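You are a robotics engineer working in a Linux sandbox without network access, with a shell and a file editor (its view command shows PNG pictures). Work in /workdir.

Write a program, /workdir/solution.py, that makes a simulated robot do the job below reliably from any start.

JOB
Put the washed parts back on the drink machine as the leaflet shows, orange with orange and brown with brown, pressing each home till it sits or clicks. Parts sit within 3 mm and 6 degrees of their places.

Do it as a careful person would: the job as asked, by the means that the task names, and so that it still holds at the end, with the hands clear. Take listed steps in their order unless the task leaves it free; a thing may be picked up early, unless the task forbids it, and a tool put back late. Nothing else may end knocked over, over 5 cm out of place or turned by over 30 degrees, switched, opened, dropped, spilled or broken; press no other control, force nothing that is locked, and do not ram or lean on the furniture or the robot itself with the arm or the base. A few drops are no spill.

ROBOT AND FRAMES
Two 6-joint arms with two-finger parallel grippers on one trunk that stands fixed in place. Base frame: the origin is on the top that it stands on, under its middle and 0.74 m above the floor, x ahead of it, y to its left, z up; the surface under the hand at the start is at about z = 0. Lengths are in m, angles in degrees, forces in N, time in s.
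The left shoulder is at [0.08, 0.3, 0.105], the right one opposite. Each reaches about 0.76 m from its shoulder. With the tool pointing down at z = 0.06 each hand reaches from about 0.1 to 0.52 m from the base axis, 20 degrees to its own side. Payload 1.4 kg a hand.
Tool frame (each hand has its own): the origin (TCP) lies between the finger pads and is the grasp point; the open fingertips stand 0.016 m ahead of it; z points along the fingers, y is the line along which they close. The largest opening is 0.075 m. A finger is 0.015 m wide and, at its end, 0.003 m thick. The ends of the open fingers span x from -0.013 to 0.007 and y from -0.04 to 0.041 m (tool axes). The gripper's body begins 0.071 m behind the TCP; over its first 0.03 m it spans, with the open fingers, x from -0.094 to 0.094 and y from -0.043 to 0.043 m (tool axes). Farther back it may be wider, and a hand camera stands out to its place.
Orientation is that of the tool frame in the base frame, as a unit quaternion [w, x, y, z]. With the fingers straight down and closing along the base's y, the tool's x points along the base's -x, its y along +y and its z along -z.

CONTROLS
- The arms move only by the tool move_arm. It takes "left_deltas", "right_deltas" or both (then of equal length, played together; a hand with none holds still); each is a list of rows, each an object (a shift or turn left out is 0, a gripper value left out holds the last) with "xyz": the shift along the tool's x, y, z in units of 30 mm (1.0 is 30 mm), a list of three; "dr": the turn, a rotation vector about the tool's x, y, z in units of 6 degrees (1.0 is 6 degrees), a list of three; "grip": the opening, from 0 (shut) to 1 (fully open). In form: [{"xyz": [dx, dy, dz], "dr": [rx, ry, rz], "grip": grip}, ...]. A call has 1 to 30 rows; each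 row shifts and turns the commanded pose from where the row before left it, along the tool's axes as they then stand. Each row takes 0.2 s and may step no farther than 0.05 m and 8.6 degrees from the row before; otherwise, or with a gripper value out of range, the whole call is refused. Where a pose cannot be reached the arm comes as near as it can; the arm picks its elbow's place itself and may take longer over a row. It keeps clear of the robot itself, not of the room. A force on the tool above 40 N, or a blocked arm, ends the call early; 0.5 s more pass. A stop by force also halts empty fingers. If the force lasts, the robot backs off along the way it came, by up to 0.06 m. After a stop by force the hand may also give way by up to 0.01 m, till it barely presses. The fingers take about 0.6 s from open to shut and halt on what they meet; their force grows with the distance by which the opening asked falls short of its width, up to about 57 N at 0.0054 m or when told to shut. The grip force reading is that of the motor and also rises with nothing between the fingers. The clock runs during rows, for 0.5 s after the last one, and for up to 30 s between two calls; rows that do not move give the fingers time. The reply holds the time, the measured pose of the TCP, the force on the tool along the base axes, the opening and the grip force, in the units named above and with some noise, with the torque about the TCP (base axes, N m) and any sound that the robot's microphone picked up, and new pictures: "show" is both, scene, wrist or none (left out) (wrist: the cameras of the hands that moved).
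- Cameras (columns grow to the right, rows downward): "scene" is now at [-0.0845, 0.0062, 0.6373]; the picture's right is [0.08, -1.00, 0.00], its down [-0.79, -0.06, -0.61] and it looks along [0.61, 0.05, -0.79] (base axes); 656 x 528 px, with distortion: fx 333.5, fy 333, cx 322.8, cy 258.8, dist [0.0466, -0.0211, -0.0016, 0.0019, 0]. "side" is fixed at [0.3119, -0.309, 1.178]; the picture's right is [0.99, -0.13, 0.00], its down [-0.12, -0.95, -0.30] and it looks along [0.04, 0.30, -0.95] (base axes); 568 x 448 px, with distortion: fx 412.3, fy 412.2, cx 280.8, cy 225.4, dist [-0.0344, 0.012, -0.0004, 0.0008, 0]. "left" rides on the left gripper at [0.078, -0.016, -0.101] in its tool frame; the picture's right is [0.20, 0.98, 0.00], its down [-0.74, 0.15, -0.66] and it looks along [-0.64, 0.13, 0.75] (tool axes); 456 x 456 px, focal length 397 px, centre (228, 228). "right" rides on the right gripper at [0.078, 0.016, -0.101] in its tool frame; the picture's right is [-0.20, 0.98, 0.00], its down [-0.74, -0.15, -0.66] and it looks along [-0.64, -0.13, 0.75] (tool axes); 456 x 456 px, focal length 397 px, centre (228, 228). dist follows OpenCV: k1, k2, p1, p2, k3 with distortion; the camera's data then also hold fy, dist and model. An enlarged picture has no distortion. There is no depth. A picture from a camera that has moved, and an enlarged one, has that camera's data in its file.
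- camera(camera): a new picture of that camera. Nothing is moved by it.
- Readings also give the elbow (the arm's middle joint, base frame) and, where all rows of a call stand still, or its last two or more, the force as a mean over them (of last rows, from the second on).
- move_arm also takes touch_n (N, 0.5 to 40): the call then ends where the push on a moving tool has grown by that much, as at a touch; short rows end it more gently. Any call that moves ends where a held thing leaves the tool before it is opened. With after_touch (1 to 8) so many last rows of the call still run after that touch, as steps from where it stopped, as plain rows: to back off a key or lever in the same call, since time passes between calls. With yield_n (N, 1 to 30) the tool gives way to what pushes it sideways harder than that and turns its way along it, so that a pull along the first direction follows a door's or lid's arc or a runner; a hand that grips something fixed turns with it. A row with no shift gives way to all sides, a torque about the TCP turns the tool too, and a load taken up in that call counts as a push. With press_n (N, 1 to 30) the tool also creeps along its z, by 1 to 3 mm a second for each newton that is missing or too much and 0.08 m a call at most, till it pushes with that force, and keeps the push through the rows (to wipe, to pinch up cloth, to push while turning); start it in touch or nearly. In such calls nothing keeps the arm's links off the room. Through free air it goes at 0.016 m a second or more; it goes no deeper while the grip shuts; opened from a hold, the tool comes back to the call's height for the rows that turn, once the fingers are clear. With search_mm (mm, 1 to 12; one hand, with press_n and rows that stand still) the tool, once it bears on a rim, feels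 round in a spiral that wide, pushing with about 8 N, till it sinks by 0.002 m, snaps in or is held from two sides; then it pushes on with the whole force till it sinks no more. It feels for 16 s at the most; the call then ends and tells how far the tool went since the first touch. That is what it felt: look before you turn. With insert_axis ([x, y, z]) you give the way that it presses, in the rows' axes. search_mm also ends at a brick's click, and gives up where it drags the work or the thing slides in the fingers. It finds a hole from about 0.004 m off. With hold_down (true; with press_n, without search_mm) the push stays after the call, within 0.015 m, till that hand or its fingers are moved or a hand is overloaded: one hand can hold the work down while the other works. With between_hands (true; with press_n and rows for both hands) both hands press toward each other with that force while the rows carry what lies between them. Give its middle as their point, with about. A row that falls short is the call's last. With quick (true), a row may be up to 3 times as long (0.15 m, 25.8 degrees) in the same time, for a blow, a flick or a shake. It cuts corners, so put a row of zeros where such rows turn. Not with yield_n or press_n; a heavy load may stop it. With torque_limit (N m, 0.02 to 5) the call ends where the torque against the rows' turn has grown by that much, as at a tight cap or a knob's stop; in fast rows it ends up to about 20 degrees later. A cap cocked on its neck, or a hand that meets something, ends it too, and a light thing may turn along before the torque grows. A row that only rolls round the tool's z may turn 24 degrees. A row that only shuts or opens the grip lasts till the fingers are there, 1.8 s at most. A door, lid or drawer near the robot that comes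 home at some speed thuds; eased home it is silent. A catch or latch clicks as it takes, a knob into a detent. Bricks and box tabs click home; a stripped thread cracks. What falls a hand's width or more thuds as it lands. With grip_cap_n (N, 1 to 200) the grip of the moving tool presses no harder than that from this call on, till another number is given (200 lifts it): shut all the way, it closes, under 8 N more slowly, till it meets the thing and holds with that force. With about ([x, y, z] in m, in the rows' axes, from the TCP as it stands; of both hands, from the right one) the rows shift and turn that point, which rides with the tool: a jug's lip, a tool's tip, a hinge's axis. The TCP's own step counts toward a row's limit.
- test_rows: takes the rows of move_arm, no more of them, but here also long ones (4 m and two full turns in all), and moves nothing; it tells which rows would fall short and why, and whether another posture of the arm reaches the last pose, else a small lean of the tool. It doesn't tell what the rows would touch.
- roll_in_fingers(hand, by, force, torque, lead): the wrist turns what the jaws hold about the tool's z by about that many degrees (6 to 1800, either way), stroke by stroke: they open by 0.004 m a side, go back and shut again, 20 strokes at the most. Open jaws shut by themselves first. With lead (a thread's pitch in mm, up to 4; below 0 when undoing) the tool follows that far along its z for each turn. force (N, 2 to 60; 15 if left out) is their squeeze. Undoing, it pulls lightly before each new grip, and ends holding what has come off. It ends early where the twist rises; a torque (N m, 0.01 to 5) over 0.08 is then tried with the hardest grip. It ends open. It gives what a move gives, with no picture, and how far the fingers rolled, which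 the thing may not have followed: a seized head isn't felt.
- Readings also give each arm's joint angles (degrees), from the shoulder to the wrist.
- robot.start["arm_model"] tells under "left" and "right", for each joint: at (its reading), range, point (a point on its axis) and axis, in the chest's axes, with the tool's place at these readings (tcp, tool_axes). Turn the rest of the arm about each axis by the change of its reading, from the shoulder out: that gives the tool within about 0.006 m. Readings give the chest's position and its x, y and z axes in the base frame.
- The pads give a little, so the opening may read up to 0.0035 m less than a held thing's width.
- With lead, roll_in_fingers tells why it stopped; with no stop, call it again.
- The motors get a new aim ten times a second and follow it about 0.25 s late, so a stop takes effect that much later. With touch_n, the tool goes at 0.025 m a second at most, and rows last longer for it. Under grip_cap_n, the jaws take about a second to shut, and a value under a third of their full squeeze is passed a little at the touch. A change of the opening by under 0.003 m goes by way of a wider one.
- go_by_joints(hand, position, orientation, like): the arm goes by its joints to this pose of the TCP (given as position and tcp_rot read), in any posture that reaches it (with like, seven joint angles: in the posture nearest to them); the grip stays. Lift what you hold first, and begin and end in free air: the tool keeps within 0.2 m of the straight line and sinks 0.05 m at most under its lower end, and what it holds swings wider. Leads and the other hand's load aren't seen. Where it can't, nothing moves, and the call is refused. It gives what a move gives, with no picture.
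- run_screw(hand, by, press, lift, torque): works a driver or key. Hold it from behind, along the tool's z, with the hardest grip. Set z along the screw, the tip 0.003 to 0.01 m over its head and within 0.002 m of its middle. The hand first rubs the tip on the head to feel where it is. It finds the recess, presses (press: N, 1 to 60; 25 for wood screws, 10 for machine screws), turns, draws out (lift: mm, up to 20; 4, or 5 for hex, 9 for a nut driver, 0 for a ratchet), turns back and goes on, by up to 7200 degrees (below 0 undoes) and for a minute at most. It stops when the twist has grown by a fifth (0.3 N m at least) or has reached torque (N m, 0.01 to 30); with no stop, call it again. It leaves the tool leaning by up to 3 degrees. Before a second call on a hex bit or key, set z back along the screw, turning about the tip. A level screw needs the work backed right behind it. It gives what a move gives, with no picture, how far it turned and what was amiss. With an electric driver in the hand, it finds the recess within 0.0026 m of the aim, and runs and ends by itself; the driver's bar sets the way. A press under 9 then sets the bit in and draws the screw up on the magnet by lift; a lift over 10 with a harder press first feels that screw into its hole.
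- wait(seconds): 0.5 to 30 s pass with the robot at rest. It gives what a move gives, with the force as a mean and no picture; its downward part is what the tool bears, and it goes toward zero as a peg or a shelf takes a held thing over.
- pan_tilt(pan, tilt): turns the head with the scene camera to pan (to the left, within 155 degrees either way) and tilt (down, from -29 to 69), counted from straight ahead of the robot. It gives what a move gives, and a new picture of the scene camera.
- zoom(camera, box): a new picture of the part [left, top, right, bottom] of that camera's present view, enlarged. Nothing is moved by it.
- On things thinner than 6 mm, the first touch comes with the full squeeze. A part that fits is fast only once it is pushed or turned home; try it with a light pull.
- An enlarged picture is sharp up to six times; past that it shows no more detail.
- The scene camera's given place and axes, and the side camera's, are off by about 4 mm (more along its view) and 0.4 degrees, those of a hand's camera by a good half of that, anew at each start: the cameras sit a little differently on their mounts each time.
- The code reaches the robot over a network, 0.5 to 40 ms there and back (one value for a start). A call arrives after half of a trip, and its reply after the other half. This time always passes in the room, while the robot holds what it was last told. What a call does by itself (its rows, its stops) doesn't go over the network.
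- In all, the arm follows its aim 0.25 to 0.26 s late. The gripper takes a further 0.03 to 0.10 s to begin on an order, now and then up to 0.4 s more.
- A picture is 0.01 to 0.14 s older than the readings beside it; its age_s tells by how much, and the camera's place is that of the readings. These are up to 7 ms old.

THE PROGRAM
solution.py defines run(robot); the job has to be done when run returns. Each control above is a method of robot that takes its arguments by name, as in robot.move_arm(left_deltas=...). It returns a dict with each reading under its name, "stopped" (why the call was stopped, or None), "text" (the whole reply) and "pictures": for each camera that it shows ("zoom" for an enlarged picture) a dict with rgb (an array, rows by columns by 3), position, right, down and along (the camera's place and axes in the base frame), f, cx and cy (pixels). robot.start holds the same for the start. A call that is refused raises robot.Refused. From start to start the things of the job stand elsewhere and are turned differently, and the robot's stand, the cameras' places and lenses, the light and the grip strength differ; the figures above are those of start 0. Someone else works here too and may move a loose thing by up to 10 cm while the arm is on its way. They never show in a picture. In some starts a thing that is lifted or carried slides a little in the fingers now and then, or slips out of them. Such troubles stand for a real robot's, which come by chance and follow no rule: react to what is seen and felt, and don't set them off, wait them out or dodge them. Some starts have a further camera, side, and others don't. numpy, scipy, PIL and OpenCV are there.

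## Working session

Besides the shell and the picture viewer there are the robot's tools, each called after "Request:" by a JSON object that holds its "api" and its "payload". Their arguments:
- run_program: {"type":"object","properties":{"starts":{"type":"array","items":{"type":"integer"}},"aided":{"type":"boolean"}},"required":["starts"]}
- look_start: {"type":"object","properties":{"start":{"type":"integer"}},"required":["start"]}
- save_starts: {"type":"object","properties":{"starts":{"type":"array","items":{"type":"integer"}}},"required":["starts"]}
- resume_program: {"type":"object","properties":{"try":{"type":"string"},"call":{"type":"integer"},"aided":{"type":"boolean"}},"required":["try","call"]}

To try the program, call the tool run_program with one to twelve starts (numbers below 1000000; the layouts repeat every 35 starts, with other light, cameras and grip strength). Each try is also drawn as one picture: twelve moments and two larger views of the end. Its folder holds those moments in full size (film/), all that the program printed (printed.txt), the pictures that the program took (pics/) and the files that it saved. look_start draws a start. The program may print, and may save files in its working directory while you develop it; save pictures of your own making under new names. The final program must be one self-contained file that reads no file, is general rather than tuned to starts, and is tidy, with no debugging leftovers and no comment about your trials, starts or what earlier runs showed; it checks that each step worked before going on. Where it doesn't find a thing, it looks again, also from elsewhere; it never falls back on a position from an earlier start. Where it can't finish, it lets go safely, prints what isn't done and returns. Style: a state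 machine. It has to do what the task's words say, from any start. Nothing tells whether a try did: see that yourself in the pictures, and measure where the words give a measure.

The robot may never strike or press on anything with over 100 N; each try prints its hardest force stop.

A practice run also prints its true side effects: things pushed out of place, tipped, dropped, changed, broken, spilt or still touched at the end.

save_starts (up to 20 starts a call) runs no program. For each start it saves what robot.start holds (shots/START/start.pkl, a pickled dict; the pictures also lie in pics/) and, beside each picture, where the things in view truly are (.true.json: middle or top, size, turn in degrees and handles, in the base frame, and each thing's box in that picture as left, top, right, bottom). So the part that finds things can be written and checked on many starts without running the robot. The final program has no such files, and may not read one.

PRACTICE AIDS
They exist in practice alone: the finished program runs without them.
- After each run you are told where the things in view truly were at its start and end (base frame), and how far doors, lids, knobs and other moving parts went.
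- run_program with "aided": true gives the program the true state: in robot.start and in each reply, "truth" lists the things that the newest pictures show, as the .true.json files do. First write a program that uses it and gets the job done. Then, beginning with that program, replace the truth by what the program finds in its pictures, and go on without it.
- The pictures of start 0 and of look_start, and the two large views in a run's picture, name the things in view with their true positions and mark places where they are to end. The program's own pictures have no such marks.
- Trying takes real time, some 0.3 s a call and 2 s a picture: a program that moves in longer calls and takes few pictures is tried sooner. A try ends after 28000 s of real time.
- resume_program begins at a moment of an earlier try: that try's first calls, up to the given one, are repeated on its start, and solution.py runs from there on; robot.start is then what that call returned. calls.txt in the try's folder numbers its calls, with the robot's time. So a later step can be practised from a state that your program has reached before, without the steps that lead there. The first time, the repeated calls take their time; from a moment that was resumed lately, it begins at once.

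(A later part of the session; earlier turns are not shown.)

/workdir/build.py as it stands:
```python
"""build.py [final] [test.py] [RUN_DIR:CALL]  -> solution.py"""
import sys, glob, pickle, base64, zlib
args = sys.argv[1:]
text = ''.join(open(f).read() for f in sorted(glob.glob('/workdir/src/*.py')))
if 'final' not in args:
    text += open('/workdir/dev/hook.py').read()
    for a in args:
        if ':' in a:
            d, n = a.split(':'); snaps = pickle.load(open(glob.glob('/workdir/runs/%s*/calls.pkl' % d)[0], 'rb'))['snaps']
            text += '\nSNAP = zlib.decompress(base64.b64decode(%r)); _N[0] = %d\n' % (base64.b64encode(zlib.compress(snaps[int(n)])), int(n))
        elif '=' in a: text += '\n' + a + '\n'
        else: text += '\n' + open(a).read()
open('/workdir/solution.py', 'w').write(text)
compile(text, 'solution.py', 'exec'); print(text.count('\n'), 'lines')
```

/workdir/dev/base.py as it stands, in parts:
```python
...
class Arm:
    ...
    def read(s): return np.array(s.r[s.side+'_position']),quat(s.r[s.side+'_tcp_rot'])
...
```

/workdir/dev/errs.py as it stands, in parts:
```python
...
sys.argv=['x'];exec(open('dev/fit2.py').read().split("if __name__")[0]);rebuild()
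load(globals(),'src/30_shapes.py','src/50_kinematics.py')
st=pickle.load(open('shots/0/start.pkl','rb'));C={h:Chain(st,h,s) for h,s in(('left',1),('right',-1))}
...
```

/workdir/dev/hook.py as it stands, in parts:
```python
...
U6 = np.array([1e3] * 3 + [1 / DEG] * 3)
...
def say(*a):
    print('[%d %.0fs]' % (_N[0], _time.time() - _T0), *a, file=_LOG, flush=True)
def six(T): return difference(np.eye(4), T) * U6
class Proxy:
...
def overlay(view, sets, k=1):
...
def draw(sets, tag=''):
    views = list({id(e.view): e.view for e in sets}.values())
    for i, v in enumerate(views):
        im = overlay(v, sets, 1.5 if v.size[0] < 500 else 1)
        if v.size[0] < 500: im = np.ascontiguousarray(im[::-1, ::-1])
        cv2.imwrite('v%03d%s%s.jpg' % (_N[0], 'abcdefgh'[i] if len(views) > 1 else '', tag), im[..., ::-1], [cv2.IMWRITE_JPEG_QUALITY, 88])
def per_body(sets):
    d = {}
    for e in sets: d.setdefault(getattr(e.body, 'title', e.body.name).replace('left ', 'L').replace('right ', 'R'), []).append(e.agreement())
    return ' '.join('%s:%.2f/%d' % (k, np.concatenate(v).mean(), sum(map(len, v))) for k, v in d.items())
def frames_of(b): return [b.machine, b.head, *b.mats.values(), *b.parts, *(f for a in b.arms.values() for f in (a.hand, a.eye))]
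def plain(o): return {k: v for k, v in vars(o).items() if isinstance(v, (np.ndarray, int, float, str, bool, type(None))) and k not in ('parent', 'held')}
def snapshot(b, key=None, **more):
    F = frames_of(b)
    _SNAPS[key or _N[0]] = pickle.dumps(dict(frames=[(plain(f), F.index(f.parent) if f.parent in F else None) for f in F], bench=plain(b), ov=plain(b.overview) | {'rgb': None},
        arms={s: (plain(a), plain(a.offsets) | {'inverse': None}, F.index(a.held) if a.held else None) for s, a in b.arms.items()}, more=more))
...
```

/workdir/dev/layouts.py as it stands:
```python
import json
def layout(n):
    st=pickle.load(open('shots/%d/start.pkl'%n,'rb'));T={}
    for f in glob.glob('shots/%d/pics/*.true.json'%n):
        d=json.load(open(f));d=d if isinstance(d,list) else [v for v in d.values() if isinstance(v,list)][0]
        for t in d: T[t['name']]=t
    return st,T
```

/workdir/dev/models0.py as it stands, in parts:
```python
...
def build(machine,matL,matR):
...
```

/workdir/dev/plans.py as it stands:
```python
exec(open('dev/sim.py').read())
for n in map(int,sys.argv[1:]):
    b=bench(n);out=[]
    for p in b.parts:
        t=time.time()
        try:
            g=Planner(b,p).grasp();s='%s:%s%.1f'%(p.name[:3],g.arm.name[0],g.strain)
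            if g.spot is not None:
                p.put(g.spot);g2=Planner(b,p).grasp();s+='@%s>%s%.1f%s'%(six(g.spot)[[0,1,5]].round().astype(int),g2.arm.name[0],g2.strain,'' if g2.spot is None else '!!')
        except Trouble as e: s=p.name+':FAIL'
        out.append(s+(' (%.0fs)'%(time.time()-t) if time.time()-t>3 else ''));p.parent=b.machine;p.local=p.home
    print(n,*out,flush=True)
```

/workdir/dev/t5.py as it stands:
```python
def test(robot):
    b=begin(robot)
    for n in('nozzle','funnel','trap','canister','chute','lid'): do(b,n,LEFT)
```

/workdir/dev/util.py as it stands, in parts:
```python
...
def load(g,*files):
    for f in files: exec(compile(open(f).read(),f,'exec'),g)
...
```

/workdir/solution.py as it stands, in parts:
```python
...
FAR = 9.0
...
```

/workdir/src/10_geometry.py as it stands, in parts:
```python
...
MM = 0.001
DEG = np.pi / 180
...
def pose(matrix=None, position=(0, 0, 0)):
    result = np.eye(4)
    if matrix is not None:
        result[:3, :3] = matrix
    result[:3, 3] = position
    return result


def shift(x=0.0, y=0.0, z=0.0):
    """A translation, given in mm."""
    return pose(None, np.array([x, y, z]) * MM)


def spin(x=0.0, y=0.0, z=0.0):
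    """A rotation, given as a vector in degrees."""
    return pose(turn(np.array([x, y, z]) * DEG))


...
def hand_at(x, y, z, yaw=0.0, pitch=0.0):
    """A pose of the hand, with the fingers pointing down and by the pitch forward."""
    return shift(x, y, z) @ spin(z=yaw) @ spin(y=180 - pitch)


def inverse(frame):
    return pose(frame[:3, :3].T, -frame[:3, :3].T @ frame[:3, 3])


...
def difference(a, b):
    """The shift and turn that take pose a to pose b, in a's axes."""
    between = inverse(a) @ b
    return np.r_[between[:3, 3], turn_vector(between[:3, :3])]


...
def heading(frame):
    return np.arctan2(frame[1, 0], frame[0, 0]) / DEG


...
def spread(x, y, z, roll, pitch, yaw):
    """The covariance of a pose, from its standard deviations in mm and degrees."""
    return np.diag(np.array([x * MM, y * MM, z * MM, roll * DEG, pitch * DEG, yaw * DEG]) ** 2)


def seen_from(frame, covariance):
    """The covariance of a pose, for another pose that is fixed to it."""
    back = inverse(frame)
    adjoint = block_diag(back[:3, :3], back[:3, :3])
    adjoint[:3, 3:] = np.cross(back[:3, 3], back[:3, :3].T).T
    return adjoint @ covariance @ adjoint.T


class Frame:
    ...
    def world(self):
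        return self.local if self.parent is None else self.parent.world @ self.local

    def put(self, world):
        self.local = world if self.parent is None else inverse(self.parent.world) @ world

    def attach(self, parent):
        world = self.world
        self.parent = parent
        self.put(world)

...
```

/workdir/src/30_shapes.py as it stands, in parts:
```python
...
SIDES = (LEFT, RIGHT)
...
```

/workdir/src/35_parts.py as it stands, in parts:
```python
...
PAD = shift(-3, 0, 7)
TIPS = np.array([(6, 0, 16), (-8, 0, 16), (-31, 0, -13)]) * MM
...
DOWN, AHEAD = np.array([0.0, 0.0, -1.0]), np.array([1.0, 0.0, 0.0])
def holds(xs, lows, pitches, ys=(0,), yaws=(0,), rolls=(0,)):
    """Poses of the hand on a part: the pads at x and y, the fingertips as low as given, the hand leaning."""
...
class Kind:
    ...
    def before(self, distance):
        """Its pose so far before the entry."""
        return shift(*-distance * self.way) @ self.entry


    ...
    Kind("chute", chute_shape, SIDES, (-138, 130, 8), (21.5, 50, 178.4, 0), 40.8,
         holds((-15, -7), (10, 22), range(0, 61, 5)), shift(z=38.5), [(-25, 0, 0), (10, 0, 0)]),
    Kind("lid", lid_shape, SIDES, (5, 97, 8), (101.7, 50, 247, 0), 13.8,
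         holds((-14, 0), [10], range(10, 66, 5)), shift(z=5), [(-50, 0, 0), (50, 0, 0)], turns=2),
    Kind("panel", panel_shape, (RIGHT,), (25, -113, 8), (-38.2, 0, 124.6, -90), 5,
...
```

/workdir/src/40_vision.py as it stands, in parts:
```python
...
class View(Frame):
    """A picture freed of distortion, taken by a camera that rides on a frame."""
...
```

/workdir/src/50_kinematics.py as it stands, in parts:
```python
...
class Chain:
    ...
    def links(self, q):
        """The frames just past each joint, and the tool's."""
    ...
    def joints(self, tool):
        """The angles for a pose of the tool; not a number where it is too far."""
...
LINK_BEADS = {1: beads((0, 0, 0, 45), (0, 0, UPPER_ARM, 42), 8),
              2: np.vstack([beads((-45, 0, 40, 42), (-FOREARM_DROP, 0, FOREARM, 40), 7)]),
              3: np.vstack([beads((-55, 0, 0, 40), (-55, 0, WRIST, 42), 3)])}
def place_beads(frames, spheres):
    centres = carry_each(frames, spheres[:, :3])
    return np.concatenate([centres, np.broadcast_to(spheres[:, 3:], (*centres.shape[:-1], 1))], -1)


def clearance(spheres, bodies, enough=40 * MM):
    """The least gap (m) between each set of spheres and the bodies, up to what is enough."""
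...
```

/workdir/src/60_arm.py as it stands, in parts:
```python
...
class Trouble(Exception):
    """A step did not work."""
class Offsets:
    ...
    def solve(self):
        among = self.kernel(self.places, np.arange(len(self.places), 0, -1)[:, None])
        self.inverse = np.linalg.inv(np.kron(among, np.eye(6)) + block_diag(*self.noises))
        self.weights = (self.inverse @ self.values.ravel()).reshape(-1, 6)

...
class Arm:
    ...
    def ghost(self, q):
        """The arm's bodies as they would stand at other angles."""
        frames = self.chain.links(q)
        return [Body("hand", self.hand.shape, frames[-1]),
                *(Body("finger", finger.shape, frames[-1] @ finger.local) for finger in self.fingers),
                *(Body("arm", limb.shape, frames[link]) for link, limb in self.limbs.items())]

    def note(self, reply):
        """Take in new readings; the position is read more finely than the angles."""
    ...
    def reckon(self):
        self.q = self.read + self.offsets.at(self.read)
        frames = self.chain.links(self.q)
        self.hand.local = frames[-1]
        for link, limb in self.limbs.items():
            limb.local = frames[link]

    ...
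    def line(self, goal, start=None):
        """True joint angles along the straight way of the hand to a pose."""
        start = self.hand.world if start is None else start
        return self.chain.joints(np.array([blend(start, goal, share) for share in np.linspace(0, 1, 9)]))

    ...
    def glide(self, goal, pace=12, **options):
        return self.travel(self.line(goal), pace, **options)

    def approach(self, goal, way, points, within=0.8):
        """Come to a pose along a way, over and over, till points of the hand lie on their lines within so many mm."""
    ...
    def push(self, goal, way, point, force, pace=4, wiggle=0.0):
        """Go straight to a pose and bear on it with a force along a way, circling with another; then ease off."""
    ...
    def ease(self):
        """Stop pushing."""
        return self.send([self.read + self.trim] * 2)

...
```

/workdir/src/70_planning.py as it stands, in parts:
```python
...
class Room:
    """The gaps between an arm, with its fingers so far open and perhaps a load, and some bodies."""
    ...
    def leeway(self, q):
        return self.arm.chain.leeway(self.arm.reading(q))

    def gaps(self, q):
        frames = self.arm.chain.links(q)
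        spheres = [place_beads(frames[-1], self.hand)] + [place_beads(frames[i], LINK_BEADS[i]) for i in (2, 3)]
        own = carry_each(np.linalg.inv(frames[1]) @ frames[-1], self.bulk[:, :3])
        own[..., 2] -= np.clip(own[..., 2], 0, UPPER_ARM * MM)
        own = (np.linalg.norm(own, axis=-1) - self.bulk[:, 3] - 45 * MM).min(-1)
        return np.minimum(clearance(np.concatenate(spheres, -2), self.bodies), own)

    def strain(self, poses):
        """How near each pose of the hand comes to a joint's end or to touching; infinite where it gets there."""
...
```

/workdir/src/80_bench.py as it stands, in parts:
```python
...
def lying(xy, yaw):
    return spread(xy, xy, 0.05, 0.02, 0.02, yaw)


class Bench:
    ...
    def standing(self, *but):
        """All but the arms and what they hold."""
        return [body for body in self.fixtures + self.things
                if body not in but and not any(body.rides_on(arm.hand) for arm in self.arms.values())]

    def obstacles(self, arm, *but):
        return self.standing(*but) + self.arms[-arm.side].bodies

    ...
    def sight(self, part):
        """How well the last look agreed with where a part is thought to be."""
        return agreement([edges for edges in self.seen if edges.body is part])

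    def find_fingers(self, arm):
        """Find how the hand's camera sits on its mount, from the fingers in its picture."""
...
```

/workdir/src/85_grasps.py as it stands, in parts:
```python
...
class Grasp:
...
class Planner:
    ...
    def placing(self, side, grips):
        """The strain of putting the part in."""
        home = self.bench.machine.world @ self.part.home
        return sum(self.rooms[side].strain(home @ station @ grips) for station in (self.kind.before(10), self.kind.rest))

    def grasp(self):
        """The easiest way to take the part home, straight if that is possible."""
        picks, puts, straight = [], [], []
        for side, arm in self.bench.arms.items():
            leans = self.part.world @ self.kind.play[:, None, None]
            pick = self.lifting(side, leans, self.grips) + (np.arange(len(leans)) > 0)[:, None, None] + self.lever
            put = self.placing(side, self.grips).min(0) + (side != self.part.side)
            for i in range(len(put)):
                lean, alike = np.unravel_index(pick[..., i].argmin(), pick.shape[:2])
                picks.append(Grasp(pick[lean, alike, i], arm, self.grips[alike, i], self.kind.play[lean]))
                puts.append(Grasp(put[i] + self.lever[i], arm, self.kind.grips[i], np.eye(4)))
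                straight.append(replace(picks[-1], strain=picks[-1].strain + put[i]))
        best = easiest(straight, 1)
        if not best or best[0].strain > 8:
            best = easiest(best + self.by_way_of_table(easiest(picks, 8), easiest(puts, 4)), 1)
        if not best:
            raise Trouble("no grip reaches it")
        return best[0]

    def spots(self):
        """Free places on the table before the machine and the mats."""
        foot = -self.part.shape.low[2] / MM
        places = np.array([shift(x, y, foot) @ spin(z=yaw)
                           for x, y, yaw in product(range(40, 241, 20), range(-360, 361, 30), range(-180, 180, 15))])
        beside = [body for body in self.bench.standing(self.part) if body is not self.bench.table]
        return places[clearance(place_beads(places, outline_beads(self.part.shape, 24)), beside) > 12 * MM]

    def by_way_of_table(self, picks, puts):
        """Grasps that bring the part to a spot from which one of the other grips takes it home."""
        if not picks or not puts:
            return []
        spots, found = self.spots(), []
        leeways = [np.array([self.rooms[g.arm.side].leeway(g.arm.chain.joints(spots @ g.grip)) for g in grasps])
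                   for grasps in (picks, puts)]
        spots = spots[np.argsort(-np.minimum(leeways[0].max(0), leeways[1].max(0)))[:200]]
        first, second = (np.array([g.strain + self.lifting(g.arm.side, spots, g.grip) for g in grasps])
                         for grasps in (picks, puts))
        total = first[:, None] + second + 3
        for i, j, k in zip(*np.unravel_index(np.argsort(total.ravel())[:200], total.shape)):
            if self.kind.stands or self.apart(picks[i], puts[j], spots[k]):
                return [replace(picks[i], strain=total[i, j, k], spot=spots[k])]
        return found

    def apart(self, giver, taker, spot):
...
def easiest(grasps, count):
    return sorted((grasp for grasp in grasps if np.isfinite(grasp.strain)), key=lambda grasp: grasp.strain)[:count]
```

```bash
cd /workdir && python3 - <<'E'
def sub(f,a,b):
    t=open(f).read();assert t.count(a)==1,(f,a,t.count(a));open(f,'w').write(t.replace(a,b))
f='src/35_parts.py'
sub(f,"holds((-15, -7), (10, 22), range(0, 61, 5))","holds((-15, -7), (14, 26), range(-25, 61, 5))")
sub(f,"holds((-14, 0), [10], range(10, 66, 5))","holds((-14, 0), (10, 13), range(0, 56, 5))")
f='src/85_grasps.py'
sub(f,"self.by_way_of_table(easiest(picks, 8), easiest(puts, 4))","self.by_way_of_table(easiest(picks, 8), easiest(filter(self.above_table, puts), 6))")
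sub(f,'''    def spots(self):''','''    def above_table(self, grasp):
        spheres = place_beads(grasp.grip, self.rooms[grasp.arm.side].bulk)
        return (spheres[:, 2] - spheres[:, 3]).min() > self.part.shape.low[2] + 3 * MM

    def spots(self):''')
sub(f,"spots, found = self.spots(), []","spots = self.spots()")
sub(f,"        return found\n","        return []\n")
E
cat > src/90_job.py <<'E'


# --------------------------------------------------------------------------
# The job, as a state machine: each state does one step and names the next
# --------------------------------------------------------------------------

def aside(side):
    return hand_at(150, 470 * side, 190, 50 * side, 15)


def drawn_back(hand):
    return shift(z=15) @ hand @ shift(z=-20)


class Job:
    def __init__(self, robot):
        self.robot, self.bench = robot, Bench(robot)
        self.todo = list(self.bench.parts)
        self.arm = self.grasp = None
        self.misses = 0

    def run(self, state=None):
        state = state or self.survey
        while state:
            state = state()

    @property
    def part(self):
        return self.todo[0]

    @property
    def kind(self):
        return self.part.kind

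    @property
    def other(self):
        return self.bench.arms[-self.arm.side]

    @property
    def home(self):
        return self.bench.machine.world @ self.part.home

    @property
    def way(self):
        return self.bench.machine.world[:3, :3] @ self.kind.way

    def carrying(self, station):
        """The hand's pose that brings the part to a pose relative to its home."""
        return self.home @ station @ inverse(self.part.local)

    def off(self, station):
        """How far (mm) the part's leading points are from those of a pose: short of it, and beside the way."""
        miss = (carry(self.home @ station, self.kind.leads) - carry(self.part.world, self.kind.leads)) / MM
        return (miss @ self.way).max(), np.linalg.norm(np.cross(miss, self.way), axis=1).max()

    def go(self, arm, goal, opening=None):
        room = Room(arm, self.bench.obstacles(arm), max(opening or 0, arm.width), arm.held)
        if not arm.travel(room.route(arm.chain.joints(goal)), opening=opening):
            raise Trouble("the arm was stopped on its way")

    def post_watcher(self, working):
        """Bring the other hand to where it sees the part go in, clear of the working arm at a pose."""
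        arm, machine = self.other, self.bench.machine.world
        x, y, z = carry(self.part.home @ self.kind.entry, self.part.shape.middle) / MM
        posts = []
        for back, out, rise in product((-70, -40, -110), (160, 200, 240), (75, 110, 150)):
            across = y - out * arm.side
            pitch = 62 - np.arctan2(rise, np.hypot(x - back, across) + 128) / DEG
            posts.append(machine @ hand_at(back, out * arm.side, z + rise, np.arctan2(across, x - back) / DEG, pitch))
        room = Room(arm, self.bench.standing() + self.arm.ghost(self.arm.chain.joints(working)), 0)
        q = arm.chain.joints(np.array(posts))
        good = np.flatnonzero(room.leeway(q) > 8)
        good = good[room.gaps(q[good]) > 35 * MM]
        if not len(good):
            raise Trouble("the other hand finds no place to watch from")
        self.go(arm, posts[good[0]], 0)
        self.bench.look(arm)

    def look(self):
        return self.bench.look(self.arm, self.part, self.other)

    def survey(self):
        bench = self.bench
        for side, arm in bench.arms.items():
            up = shift(-40, 0, 60) @ arm.hand.world @ spin(y=-12)
            arm.travel(np.vstack([arm.line(up), arm.chain.joints(aside(side))]), 40)
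        bench.survey()
        for side, arm in bench.arms.items():
            bench.find_fingers(arm)
            for place in (bench.machine.world @ hand_at(-40, 190 * side, 190, -10 * side, 20),
                          bench.mats[side].world @ hand_at(-110, 0, 150, 0, 10)):
                self.go(arm, place)
                bench.look(arm)
        return self.plan

    def plan(self):
        if not self.todo:
            return self.finish
        self.grasp = Planner(self.bench, self.part).grasp()
        self.arm, self.misses = self.grasp.arm, 0
        return self.pick

    def pick(self):
        arm, other, part, grasp = self.arm, self.other, self.part, self.grasp
        grip = grasp.lean @ grasp.grip
        rise = shift(z=(part.shape.high[2] - carry(grip, TIPS)[:, 2].min()) / MM + 18)
        near = Room(arm, other.bodies, self.kind.opening).gaps(arm.chain.joints(rise @ part.world @ grip))
        if other.held is None and near < 35 * MM:
            self.go(other, aside(other.side))
        self.go(arm, rise @ part.world @ grip, self.kind.opening)
        self.bench.look(arm, part)
        if self.bench.sight(part) < 0.3:
            raise Trouble("it is not where it was")
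        arm.glide(part.world @ grip)
        arm.grip(0)
        if abs(arm.width - self.kind.width) > 4:
            raise Trouble("the fingers did not close on it")
        if other.held is part:
            self.let_go(other)
        part.put(part.world @ grasp.lean)
        part.attach(arm.hand)
        squared = (inverse(part.local) @ PAD)
        arm.held, part.taken = part, part.local
        part.doubt = part.doubt + seen_from(part.local, spread(0.1, 1.5, 0.1, 0.01, 0.01, 2))
        part.attach(self.bench.machine)
        self.bench.look(arm, part)
        part.attach(arm.hand)
        part.taken = part.local
        room = Room(arm, [], 0)
        lift = next((mm for mm in (35, 25) if room.leeway(arm.chain.joints(shift(z=mm) @ arm.hand.world)) > 2), 15)
        arm.glide(shift(z=lift) @ arm.hand.world)
        self.bench.look(arm, part)
        return self.carry if grasp.spot is None else self.set_down

    def let_go(self, arm):
        part = arm.held
        arm.held = None
        arm.grip(self.kind.opening)
        part.attach(self.bench.machine)
        arm.glide(drawn_back(arm.hand.world))

    def set_down(self):
        arm, part = self.arm, self.part
        goal = self.grasp.spot @ inverse(part.local)
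        if Room(arm, self.other.bodies, 0, part).gaps(arm.chain.joints(goal)) < 35 * MM:
            self.go(self.other, aside(self.other.side))
        self.go(arm, shift(z=15) @ goal)
        self.bench.look(arm, part)
        arm.push(self.grasp.spot @ inverse(part.local), DOWN, carry(part.local, part.shape.middle), 3)
        arm.ease()
        self.bench.look(arm, part)
        part.doubt = spread(2, 2, 1, 0.5, 0.5, 2)
        if self.kind.stands:
            self.let_go(arm)
            part.put(shift(*part.world[:2, 3] / MM, self.grasp.spot[2, 3] / MM) @ spin(z=heading(part.world)))
            part.doubt = lying(2, 2)
        else:
            part.attach(self.bench.machine)
        return self.plan

    def carry(self):
        arm, part, kind = self.arm, self.part, self.kind
        strains = Planner(self.bench, part).placing(arm.side, kind.alike @ inverse(part.local))
        turned = inverse(kind.alike[strains.argmin()])
        part.local, part.taken = part.local @ turned, part.taken @ turned
        self.post_watcher(self.carrying(kind.entry))
        self.go(arm, self.carrying(kind.before(15)))
        self.look()
        return self.align

    def align(self):
        station = self.kind.before(4)
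        for _ in range(4):
            self.arm.approach(self.carrying(station), self.way, carry(self.part.local, self.kind.leads))
            self.look()
            if self.off(station)[1] < 0.9:
                break
        return self.enter

    def enter(self):
        kind, point = self.kind, carry(self.part.local, self.kind.leads).mean(0)
        travel = (kind.rest - kind.entry)[:3, 3] @ kind.way / MM
        bite = min(travel, 8)
        self.arm.push(self.carrying(kind.before(-bite)), self.way, point, 3, wiggle=1.5)
        self.look()
        if self.off(kind.entry)[0] < -2.5:
            return self.press
        self.misses += 1
        if self.misses > 3:
            raise Trouble("it does not go in")
        return self.align

    def press(self):
        kind, point = self.kind, carry(self.part.local, self.kind.leads).mean(0)
        for force in (kind.force, 1.5 * kind.force):
            self.arm.push(self.carrying(kind.rest), self.way, point, force)
            self.arm.ease()
            self.look()
            if self.off(kind.rest)[0] < (1.5 if kind.shoves is None else 8):
                return self.release
        raise Trouble("it does not go all the way in")

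    def release(self):
        self.let_go(self.arm)
        if self.kind.shoves is None:
            self.part.local = self.part.home
        self.part.doubt = spread(2, 2, 2, 2, 2, 2)
        self.look()
        return self.check if self.kind.shoves is None else self.shove

    def shove(self):
        arm, part, kind = self.arm, self.part, self.kind
        room = Room(arm, self.bench.obstacles(arm, part), 0)
        back = shift(*-10 * kind.way)
        strains = room.strain(part.world @ back @ kind.shoves) + room.strain(self.home @ kind.shoves)
        if not np.isfinite(strains.min()):
            raise Trouble("no finger reaches it")
        hand = kind.shoves[strains.argmin()]
        self.go(arm, drawn_back(part.world @ back @ hand), 0)
        self.look()
        arm.approach(part.world @ back @ hand, self.way, TIPS[:1])
        arm.push(self.home @ shift(*3 * kind.way) @ hand, self.way, TIPS[1], 15, pace=6)
        arm.glide(self.home @ shift(*-20 * kind.way) @ hand)
        part.local, part.doubt = part.home, spread(4, 2, 2, 2, 2, 2)
        self.look()
        return self.check

    def check(self):
        self.todo.pop(0)
        return self.plan

    def finish(self):
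        for side, arm in self.bench.arms.items():
            self.go(arm, aside(side))


def run(robot):
    Job(robot).run()
E
python3 - <<'E'
t=open('/workdir/dev/hook.py').read()
a=t.index('def snapshot(');
t=t[:a]+'''def vplain(v): return None if v is None else plain(v) | {'rgb': None}
def vmake(d, parent):
    if d is None: return None
    v = View.__new__(View); vars(v).update(d); v.parent = parent; return v
JOB = [None]
def snapshot(b, key=None, **more):
    F = frames_of(b); j = JOB[0]
    job = j and dict(v=plain(j), todo=[b.parts.index(p) for p in j.todo], arm=j.arm and j.arm.side, grasp=j.grasp and replace(j.grasp, arm=j.grasp.arm.side).__dict__)
    _SNAPS[key or _N[0]] = pickle.dumps(dict(frames=[(plain(f), F.index(f.parent) if f.parent in F else None) for f in F], bench=plain(b), ov=vplain(b.overview), job=job,
        arms={s: (plain(a), plain(a.offsets) | {'inverse': None}, F.index(a.held) if a.held else None, vplain(a.view)) for s, a in b.arms.items()}, more=more))
def restore(b, blob, note=True, j=None):
    d = pickle.loads(blob); F = frames_of(b)
    for f, (v, p) in zip(F, d['frames']): vars(f).update({k: x for k, x in v.items() if k != 'home'}); f.parent = None if p is None else F[p]
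    vars(b).update(d['bench']); b.overview = vmake(d['ov'], b.head)
    for s, (v, o, h, w) in d['arms'].items(): a = b.arms[s]; vars(a).update(v); vars(a.offsets).update(o); a.view = vmake(w, a.eye); len(a.offsets.places) and a.offsets.solve(); a.held = None if h is None else F[h]; a.note(b.robot.start) if note else (a.reckon(), [setattr(f, 'local', shift(y=k * a.width / 2)) for k, f in zip(SIDES, a.fingers)])
    if j:
        s = d['job']; vars(j).update(s['v']); j.todo = [b.parts[i] for i in s['todo']]; j.arm = s['arm'] and b.arms[s['arm']]; j.grasp = s['grasp'] and Grasp(**{**s['grasp'], 'arm': b.arms[s['grasp']['arm']]})
    return d['more']
def where(b, p): return (difference(b.machine.world @ p.home, p.world) * U6).round(1)
_look = Bench.look
def look(b, arm, subject=None, watcher=None, *a, **k):
    h0 = arm.hand.world; s0 = None if subject is None else subject.local; t = _time.time(); n0 = _N[0] + 1; snapshot(b, ('pre', n0), side=arm.side, subject=subject and b.parts.index(subject), helped=bool(watcher)); r = _look(b, arm, subject, watcher, *a, **k)
    snapshot(b, ('look', n0), side=arm.side, subject=subject and b.parts.index(subject), eyes=b.eye_seen, tag=TAG[0])
    w = where(b, subject) if subject else None
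    say('  look', arm.name[0] + ('+' if watcher else ''), r if not isinstance(r, float) else round(r, 2), 'hand', (difference(h0, arm.hand.world) * U6).round(1),
        *(('subj %.2f' % b.sight(subject), (difference(s0, subject.local) * U6).round(1)) if subject else ()), *(('AT', w) if subject and abs(w[:3]).max() < 160 else ()), '%.1fs' % (_time.time() - t), '\\n        ', 'delta', ((arm.q - arm.read) / DEG).round(2), per_body(b.seen))
    if _PICS[0]: draw(b.seen)
    return r
Bench.look = look
_route = Room.route
def route(s, *a, **k):
    t = _time.time(); r = _route(s, *a, **k)
    if _time.time() - t > 1.5: say('  route', len(r), '%.1fs' % (_time.time() - t))
    return r
Room.route = route
def wrap_states():
    import functools
    def wrap(name, f):
        @functools.wraps(f)
        def g(j, *a):
            JOB[0] = j; TAG[0] = name; snapshot(j.bench, _N[0] or 'zero', state=name) if _N[0] not in _SNAPS else 0
            say('==', name, j.part.title if j.todo else '', *a, *(('grasp', j.grasp.arm.name, '%.1f' % j.grasp.strain, six(j.grasp.grip).round(), j.grasp.spot is not None and six(j.grasp.spot).round()) if name == 'pick' else ()))
            if name == 'plan': dump()
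            return f(j, *a)
        return g
    for name in STATES:
        if hasattr(Job, name): setattr(Job, name, wrap(name, getattr(Job, name)))
STATES = 'survey plan pick set_down carry align enter press release shove check finish search recover give_up inspect regrip'.split()
def dump(): pickle.dump(dict(calls=_CALLS, snaps=_SNAPS), open('calls.pkl', 'wb'))
def run(robot):
    try:
        wrap_states(); j = JOB[0] = Job(Proxy(robot)); state = None
        if 'SNAP' in globals(): more = restore(j.bench, SNAP, j=j); state = getattr(j, globals().get('STATE') or more['state'])
        if 'ONLY' in globals(): j.todo = [p for p in j.todo if p.name in ONLY or p.title in ONLY]
        if 'test' in globals(): test(j)
        else: j.run(state)
    except Exception: say(traceback.format_exc()); print(traceback.format_exc()[-300:])
    finally: dump(); say('END')
'''
t=t.replace('''        if v.size[0] < 500: im''','''        if v.size[0] < 500: im''').replace('''    for i, v in enumerate(views):
        im = overlay(v, sets, 1.5 if v.size[0] < 500 else 1)
        if v.size[0] < 500: im = np.ascontiguousarray(im[::-1, ::-1])
        cv2.imwrite('v%03d%s%s.jpg' % (_N[0], 'abcdefgh'[i] if len(views) > 1 else '', tag), im[..., ::-1], [cv2.IMWRITE_JPEG_QUALITY, 88])''','''    ims = []
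    for v in views:
        im = overlay(v, sets, 640 / v.size[1]); ims.append(im[::-1, ::-1] if v.size[0] == v.size[1] else im)
    if ims: cv2.imwrite('v%03d%s.jpg' % (_N[0], tag), np.hstack(ims)[..., ::-1], [cv2.IMWRITE_JPEG_QUALITY, 88])''')
open('/workdir/dev/hook.py','w').write(t)
E
sed -i 's/ -e .s\/hand moved\/\/.//' lg; python3 build.py "ONLY=['left canister','left auger','left chute','left lid']" && (python3 dev/plans.py 10 13)
```

```text
1748 lines
10 pan:l3.8 gri:r8.9@[100 120 105]>r3.7 noz:l4.2 noz:r5.0 fun:l1.8 fun:r2.2 tra:l2.6 tra:r2.8 can:l1.5 can:r2.4 aug:l2.7 aug:r3.0 chu:l2.4 chu:r7.9@[  60 -120   30]>r2.5 (3s) lid:l2.6 lid:r6.4 pan:l4.3
13 pan:l3.4 gri:r8.9@[100 120 105]>r3.6 noz:l4.5 noz:r4.5 fun:l1.9 fun:r2.0 tra:l2.5 tra:r3.0 can:l1.7 can:r1.9 aug:l2.7 aug:r2.9 chu:l6.8@[ 120  -90 -120]>l2.2 (3s) chu:r1.9 lid:l7.1@[ 160 -150  -90]>l2.6 lid:r2.6 pan:r9.8@[120  30 -30]>l3.8
```

Request:
{"api": "run_program", "payload": {"starts": [5]}}

```text
start 5: the program ran to its end; ended at 111 s after 60 calls; force stops 0; side effects: dm auger0 is still touched; picture: runs/016_start5/film.png
truly, at the start (base frame, m): mixing funnel middle [0.222, 0.303, 0.028], turned -89.0 degrees; steam trap middle [0.228, 0.22, 0.016], turned -89.0 degrees; auger middle [0.362, 0.241, 0.023], turned -89.0 degrees; mixing funnel middle [0.289, -0.258, 0.028], turned -83.0 degrees; steam trap middle [0.283, -0.175, 0.016], turned -83.0 degrees; auger middle [0.42, -0.178, 0.023], turned -83.0 degrees; drip pan middle [0.502, 0.307, 0.017], turned -89.0 degrees; drip grille middle [0.57, -0.255, 0.019], turned -83.0 degrees; front panel middle [0.44, -0.135, 0.036], turned 7.0 degrees; outlet nozzle middle [0.221, 0.37, 0.025], turned -89.0 degrees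; orange canister middle [0.362, 0.314, 0.048], turned -89.0 degrees; powder chute middle [0.222, 0.443, 0.03], turned -89.0 degrees; canister lid middle [0.366, 0.411, 0.019], turned -89.0 degrees; outlet nozzle middle [0.297, -0.324, 0.025], turned -83.0 degrees; cocoa canister middle [0.429, -0.25, 0.048], turned -83.0 degrees; powder chute middle [0.308, -0.396, 0.03], turned -83.0 degrees
truly, at the end (base frame, m): mixing funnel middle [0.222, 0.303, 0.028], turned -89.0 degrees; steam trap middle [0.228, 0.22, 0.016], turned -89.0 degrees; auger middle [0.361, 0.241, 0.052], turned -90.0 degrees; mixing funnel middle [0.289, -0.258, 0.028], turned -83.0 degrees; steam trap middle [0.283, -0.175, 0.016], turned -83.0 degrees; auger middle [0.42, -0.178, 0.023], turned -83.0 degrees; drip pan middle [0.502, 0.307, 0.017], turned -89.0 degrees; drip grille middle [0.57, -0.255, 0.019], turned -83.0 degrees; front panel middle [0.44, -0.135, 0.036], turned 7.0 degrees; outlet nozzle middle [0.221, 0.37, 0.025], turned -89.0 degrees; orange canister middle [0.375, 0.09, 0.212], turned -90.0 degrees; powder chute middle [0.222, 0.443, 0.03], turned -89.0 degrees; canister lid middle [0.366, 0.411, 0.019], turned -89.0 degrees; outlet nozzle middle [0.297, -0.324, 0.025], turned -83.0 degrees; cocoa canister middle [0.429, -0.25, 0.048], turned -83.0 degrees; powder chute middle [0.308, -0.396, 0.03], turned -83.0 degrees
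      ~~~~~~~~~~^^^^^^^^^^^^^^^^^^^^^^^^
  File "solution.py", line 1720, in route
    t = _time.time(); r = _route(s, *a, **k)
                          ~~~~~~^^^^^^^^^^^^
  File "solution.py", line 1185, in route
    raise Trouble("no free way was found")
<run_path>.Trouble: no free way was found
```

```bash
cd /workdir
./lg 016 | tail -70
```

```text
[11 21s] look l 0.68 hand [7.2 -2.3 -3.2 1.4 0.2 -1. ] 3.8s 
[12 23s] . l 7 t 23.3 F [-0.1, -0.8, -2.0] w 75.2/0
[13 25s] look l 0.7 hand [-1.6 3.2 0.6 0.3 -0.5 -0.6] 1.8s 
[15 28s] . r 16 t 28.3 F [-0.1, 0.3, -1.1] w 75.4/0
[16 32s] look r 0.68 hand [7.1 -2.5 0.9 0.9 1.8 -0.9] 3.9s 
[17 34s] . r 8 t 34.0 F [0.0, 0.0, -0.6] w 75.4/0
[18 37s] look r 0.71 hand [-0.8 -1.1 -1.8 -0.5 -0.4 0.6] 3.1s 
[18 37s] == plan left canister
[18 37s] == pick left canister grasp left 1.8 [3. 0. 74. 0. 135. 0.] False
[19 39s] . l 10 t 39.2 F [1.5, -0.1, 0.1] w 75.2/0
[20 41s] look l 0.65 hand [2.3 -1. -1. 0.5 0.1 -0.1] subj 0.64 [-0.9 -0.4 -0. 0. -0. 0.1] 2.1s 
[21 43s] . l 7 t 42.7 F [-0.1, 0.2, 1.6] w 75.2/0
[22 44s] . l 2 t 43.9 F [0.8, -0.6, 1.7] w 55.3/56
[23 45s] look l 0.67 hand [0.2 1.3 -0.3 -0.3 -0.1 -0.3] subj 0.74 [-0.2 0.3 -0.1 0.1 0. -0.1] 1.2s 
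[24 47s] . l 6 t 46.4 F [1.1, 0.5, -2.8] w 55.3/56
[25 49s] look l 0.7 hand [0.3 0.3 0.5 0.1 0. -0. ] subj 0.75 [0.1 -0.3 -0. -0.1 0. -0.2] 1.1s 
[25 49s] == carry left canister
[26 52s] . r 14 t 50.3 F [-0.3, -0.7, 4.5] w 0.0/42
[27 53s] look r 0.69 hand [1.9 -0.4 -2.1 -0.2 0.2 -0.7] 1.7s 
[28 59s] . l 16 t 56.1 F [0.4, 0.6, -1.1] w 55.3/56
[31 66s] look l+ 0.59 hand [4.1 -4.9 1.4 -0.3 0.5 0.6] subj 0.64 [0.1 0.1 0.1 -0.2 -0.1 0.4] AT [-1.6 -7.7 20.1 -0.1 0.2 -0.3] 7.1s 
[31 66s] == align left canister
[32 71s] . l 8 t 63.7 F [1.2, -1.4, -0.3] w 55.3/56
[33 73s] . l 8 t 65.8 F [-0.1, 0.0, -1.4] w 55.3/56
[34 74s] . l 8 t 68.0 F [2.7, -3.4, 1.8] w 55.3/56
[37 79s] look l+ 0.61 hand [0.2 0.4 0.1 -0.1 -0.1 -0. ] subj 0.65 [0.2 -0.1 -0. -0.1 -0. 0. ] AT [-0.2 0.3 11.8 -0.1 -0.2 0.1] 4.7s 
[37 79s] == enter left canister
[38 85s] . l 21 t 76.2 F [0.4, -1.4, 2.0] w 55.3/56
[41 91s] look l+ 0.73 hand [0.5 -0.5 1. 0.2 -0.1 0.1] subj 0.67 [0. 0.5 -0. 0.3 0. 0.3] AT [-0.8 0.5 1.4 0.1 0. 0. ] 5.7s 
[41 91s] == press left canister
[42 95s] . l 7 t 82.2 F [2.2, -5.3, 17.1] w 55.3/56 heard: snap
[43 97s] . l 4 t 83.6 F [-0.8, 0.5, -4.6] w 55.3/56
[46 106s] look l+ 0.74 hand [0.5 0.2 0.8 0. 0.1 0. ] subj 0.68 [-0.2 0.2 0. 0.1 0.1 0.1] AT [-0.8 0.7 0.3 0.2 0.2 0. ] 9.4s 
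[46 106s] == release left canister
[47 111s] . l 2 t 89.7 F [0.6, 0.0, -0.1] w 74.4/0
[48 112s] . l 6 t 91.5 F [-1.2, 1.3, -1.3] w 74.4/0
[51 115s] look l+ 0.71 hand [0.1 -0.3 0.8 0.2 -0. -0. ] subj 0.67 [-0.6 0.5 -0.1 0.1 0.5 -0.1] AT [-0.6 0.5 -0.1 0.1 0.5 -0.1] 3.7s 
[51 116s] == check left canister
[51 116s] == plan left auger
[51 116s] == pick left auger grasp left 2.8 [-26. 3. 11. -5. 149. -20.] False
[51 119s] route 4 3.2s
[52 123s] . l 22 t 102.3 F [2.9, -0.3, 0.0] w 27.8/0
[53 124s] look l 0.65 hand [0.5 1.6 -0. 0.1 0.1 -0. ] subj 0.62 [-0.4 -0.7 0. 0. -0. -0.7] 1.4s 
[54 125s] . l 6 t 104.9 F [-3.3, 0.8, 0.7] w 27.8/0
[55 126s] . l 2 t 106.0 F [-3.8, 0.9, 0.1] w 14.2/56
[56 127s] look l 0.69 hand [-0. 0.4 -0.3 0. 0.1 0. ] subj 0.73 [-0.4 0.3 -0.1 -0.1 0. 0.2] 1.2s 
[57 129s] . l 6 t 108.5 F [0.6, -0.8, -2.2] w 14.2/56
[58 131s] look l 0.65 hand [1. 0.5 0.5 -0.2 0. 0.4] subj 0.78 [-0.1 -0. -0.1 -0. 0.1 0. ] AT [-6.8 151.9 -144. 0.4 0.7 0.1] 1.1s 
[58 131s] == carry left auger
[59 133s] . r 9 t 111.4 F [-1.1, 0.4, -3.9] w 0.0/42
[60 136s] look r 0.7 hand [2.5 -1. 1.2 0.2 0.4 0.4] 2.9s 
[60 174s] Traceback (most recent call last):
 File "solution.py", line 1744, in run
 else: j.run(state)
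 File "solution.py", line 1428, in run
 state = state()
 File "solution.py", line 1732, in g
 return f(j, *a)
 File "solution.py", line 1570, in carry
 self.go(arm, self.carrying(kind.before(15)))
 ~~~~~~~^^^^^^^^^^^^^^^^^^^^^^^^^^^^^^^^^^^^^
 File "solution.py", line 1461, in go
 if not arm.travel(room.route(arm.chain.joints(goal)), opening=opening):
 File "solution.py", line 1720, in route
 t = _time.time(); r = _route(s, *a, **k)
 File "solution.py", line 1185, in route
 raise Trouble("no free way was found")
<run_path>.Trouble: no free way was found

[60 174s] END
```

View /workdir/runs/016_start5/v037.jpg

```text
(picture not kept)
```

```bash
cd /workdir && cat > dev/replay.py <<'E'
"""offline access to a run's snapshots: j=job_at('016',60)"""
import os
exec(open('/workdir/dev/sim.py').read())
_cwd=os.getcwd();os.makedirs('/tmp/w',exist_ok=True);os.chdir('/tmp/w');exec(open('/workdir/dev/hook.py').read());os.chdir(_cwd)
_LOG=sys.stdout;_PICS[0]=False
_RUNS={}
def run_data(run):
    if run not in _RUNS:
        d=glob.glob('/workdir/runs/%s*'%run)[0];_RUNS[run]=d,pickle.load(open(d+'/calls.pkl','rb'))
    return _RUNS[run]
def pic_at(run,n):
    d,D=run_data(run);r=next(c[2] for c in D['calls'] if c[2].get('n')==n);(cam,p),=r['pictures'].items()
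    return {**r,'pictures':{cam:{**p,'rgb':cv2.imread('%s/p%03d%s.png'%(d,n,cam))[...,::-1]}}}
class Tape:
    def __init__(s,run,n): s.run,s.n=run,n;s.start={**pickle.load(open('/workdir/shots/0/start.pkl','rb'))}
    def camera(s,**k): s.n+=1;return pic_at(s.run,s.n-1)
    zoom=pan_tilt=camera
def job_at(run,key):
    d,D=run_data(run);n=key if isinstance(key,int) else key[1];j=Job(Tape(run,n));JOB[0]=j;j.more=restore(j.bench,D['snaps'][key],False,j);_N[0]=n;return j
E
cat > /tmp/a.py <<'E'
exec(open('/workdir/dev/replay.py').read())
j=job_at('016',('look',60));b=j.bench;a=j.arm
room=Room(a,b.obstacles(a),a.width,a.held);q=a.chain.joints(j.carrying(j.kind.before(15)))
print(a.q/DEG,q/DEG,room.gaps(np.array([a.q,q])),room.leeway(np.array([a.q,q])),six(j.carrying(j.kind.before(15))))
Q=np.linspace(a.q,q,15);print(room.gaps(Q)/MM,room.leeway(Q))
for x in b.obstacles(a): 
    g=Room(a,[x],a.width,a.held).gaps(q)
    if g<.03: print(x.name,g)
print(Room(a,[],a.width,a.held).gaps(q))
E
python3 /tmp/a.py
```

```text
[  2.97 -15.72 136.1   28.96  78.89   9.83] [ 63.69 -24.32 107.94  69.61 110.35  62.52] [0.02 0.01] [25.51 18.78] [185.19  94.55 205.62  -4.84 148.94 -19.51]
[ 20.32  28.98  36.33  20.2    9.98   4.34  -5.34 -17.36 -28.23 -31.13 -18.41  -5.24   3.34   1.62  14.85] [25.51 27.53 29.49 31.45 33.43 35.42 37.42 39.18 36.28 33.38 30.46 27.54 24.62 21.7  18.78]
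canister 0.014848800915373994
0.04
```

```bash
cd /workdir && python3 - <<'E'
def sub(f,a,b):
    t=open(f).read();assert t.count(a)==1,(f,a,t.count(a));open(f,'w').write(t.replace(a,b))
sub('src/50_kinematics.py',"low, high = (flat[:, :3] - reach).min(0), (flat[:, :3] + reach).max(0)","low, high = (flat[:, :3] - reach).min(0, initial=FAR), (flat[:, :3] + reach).max(0, initial=-FAR)")
sub('src/90_job.py',"for back, out, rise in product((-70, -40, -110), (160, 200, 240), (75, 110, 150)):","for out, back, rise in product((150, 190, 230), (-70, -40, -110), (75, 110, 45, 150, 20)):")
sub('src/90_job.py',"pitch = 62 - ","pitch = 60 - ")
E
(python3 dev/dry.py 5 13 > /tmp/d1.txt 2>&1 & python3 dev/dry.py 14 10 > /tmp/d2.txt 2>&1; wait); cat /tmp/d1.txt /tmp/d2.txt
```

```text
5 39s travel 295s ['FAIL pan carry: no free way was found', 'stage:grille', 'FAIL grille set_down: no free way was found', 'FAIL right auger carry: the other hand finds no place to watch from', 'right chute:carry:2s', 'LEE-2', 'FAIL panel carry: no free way was found']
13 57s travel 324s ['FAIL pan carry: the other hand finds no place to watch from', 'stage:grille', 'grille:set_down:7s', 'FAIL left trap carry: the other hand finds no place to watch from', 'right canister:carry:3s', 'FAIL left auger carry: the other hand finds no place to watch from', 'stage:left chute', 'left chute:set_down:4s', 'FAIL left chute carry: the other hand finds no place to watch from', 'stage:left lid', 'FAIL left lid set_down: no free way was found', 'stage:panel', 'FAIL panel set_down: no free way was found']
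14 49s travel 314s ['FAIL pan carry: no free way was found', 'stage:grille', 'FAIL grille set_down: no free way was found', 'FAIL right auger carry: the other hand finds no place to watch from', 'stage:right chute', 'FAIL right chute set_down: no free way was found', 'LEE-2', 'panel:carry:2s']
10 34s travel 359s ['pan:carry:3s', 'stage:grille', 'FAIL grille set_down: no free way was found', 'FAIL right auger carry: the other hand finds no place to watch from', 'stage:right chute', 'LEE-1', 'LEE-6', 'panel:carry:4s']
```

```bash
cd /workdir && python3 - <<'E'
def sub(f,a,b):
    t=open(f).read();assert t.count(a)==1,(f,a,t.count(a));open(f,'w').write(t.replace(a,b))
f='src/90_job.py'
sub(f,'''        good = np.flatnonzero(room.leeway(q) > 8)
        good = good[room.gaps(q[good]) > 35 * MM]
        if not len(good):
            raise Trouble("the other hand finds no place to watch from")
        self.go(arm, posts[good[0]], 0)''','''        good = np.flatnonzero(room.leeway(q) > 6)
        merit = np.minimum(room.gaps(q[good]) / MM, 35) - good / 4
        self.go(arm, posts[good[merit.argmax()]], 0)''')
sub(f,'''        if Room(arm, self.other.bodies, 0, part).gaps(arm.chain.joints(goal)) < 35 * MM:
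            self.go(self.other, aside(self.other.side))
''','''        self.go(self.other, aside(self.other.side))
''')
E
cat > dev/dry_more.py <<'E'
_r2=Room.route
def route2(s,g):
    try: return _r2(s,g)
    except Trouble:
        ends=np.array([s.arm.q,g]);who=[]
        for q in ends:
            d={}
            for x in s.bodies:
                r=Room(s.arm,[x],s.arm.width,s.arm.held);L=s.arm.chain.links(q);d[x.name]=min(d.get(x.name,99),round(float(clearance(np.concatenate([place_beads(L[-1],r.hand)]+[place_beads(L[i],LINK_BEADS[i]) for i in(2,3)]),[x]))/MM))
            d['own']=round(float(Room(s.arm,[],s.arm.width,s.arm.held).gaps(q))/MM);who.append({k:v for k,v in d.items() if v<25})
        print('   ',J.part.title,STATE.__name__,s.arm.name,(ends/DEG).round().tolist(),s.leeway(ends),who,'other',six(J.bench.arms[-s.arm.side].hand.world).round()[:3]);raise
Room.route=route2
E
(python3 dev/dry.py 5 13 > /tmp/d1.txt 2>&1 & python3 dev/dry.py 14 10 > /tmp/d2.txt 2>&1; wait); cat /tmp/d1.txt /tmp/d2.txt
```

```text
    pan carry left [[5.0, 28.0, 82.0, 68.0, 70.0, -84.0], [81.0, 5.0, 120.0, 35.0, 87.0, -9.0]] [20.1  39.54] [{'canister': 14, 'auger': 24}, {'table': 11, 'machine': 17}] other [ 219. -150.   95.]
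    grille set_down right [[5.0, 49.0, 48.0, 68.0, 89.0, -2.0], [83.0, 26.0, 91.0, 49.0, 85.0, -21.0]] [16.1  39.37] [{}, {'table': 15, 'trunk': 14, 'machine': 21, 'mat': 10}] other [150. 470. 190.]
Traceback (most recent call last):
  File "/workdir/dev/dry.py", line 28, in <module>
    STATE=STATE()
  File "<string>", line 1598, in carry
  File "<string>", line 1509, in post_watcher
ValueError: attempt to get argmax of an empty sequence
    pan carry left [[6.0, 27.0, 83.0, 68.0, 70.0, -86.0], [81.0, 5.0, 120.0, 35.0, 87.0, -9.0]] [19.89 39.54] [{'canister': 14, 'auger': 24}, {'table': 11, 'machine': 17}] other [ 219. -150.   95.]
    grille set_down right [[7.0, 40.0, 63.0, 62.0, 92.0, 7.0], [84.0, 30.0, 85.0, 51.0, 85.0, -20.0]] [25.98 37.42] [{}, {'table': 15, 'trunk': 14, 'machine': 21, 'mat': 10}] other [150. 470. 190.]
Traceback (most recent call last):
  File "/workdir/dev/dry.py", line 28, in <module>
    STATE=STATE()
  File "<string>", line 1598, in carry
  File "<string>", line 1509, in post_watcher
ValueError: attempt to get argmax of an empty sequence
```

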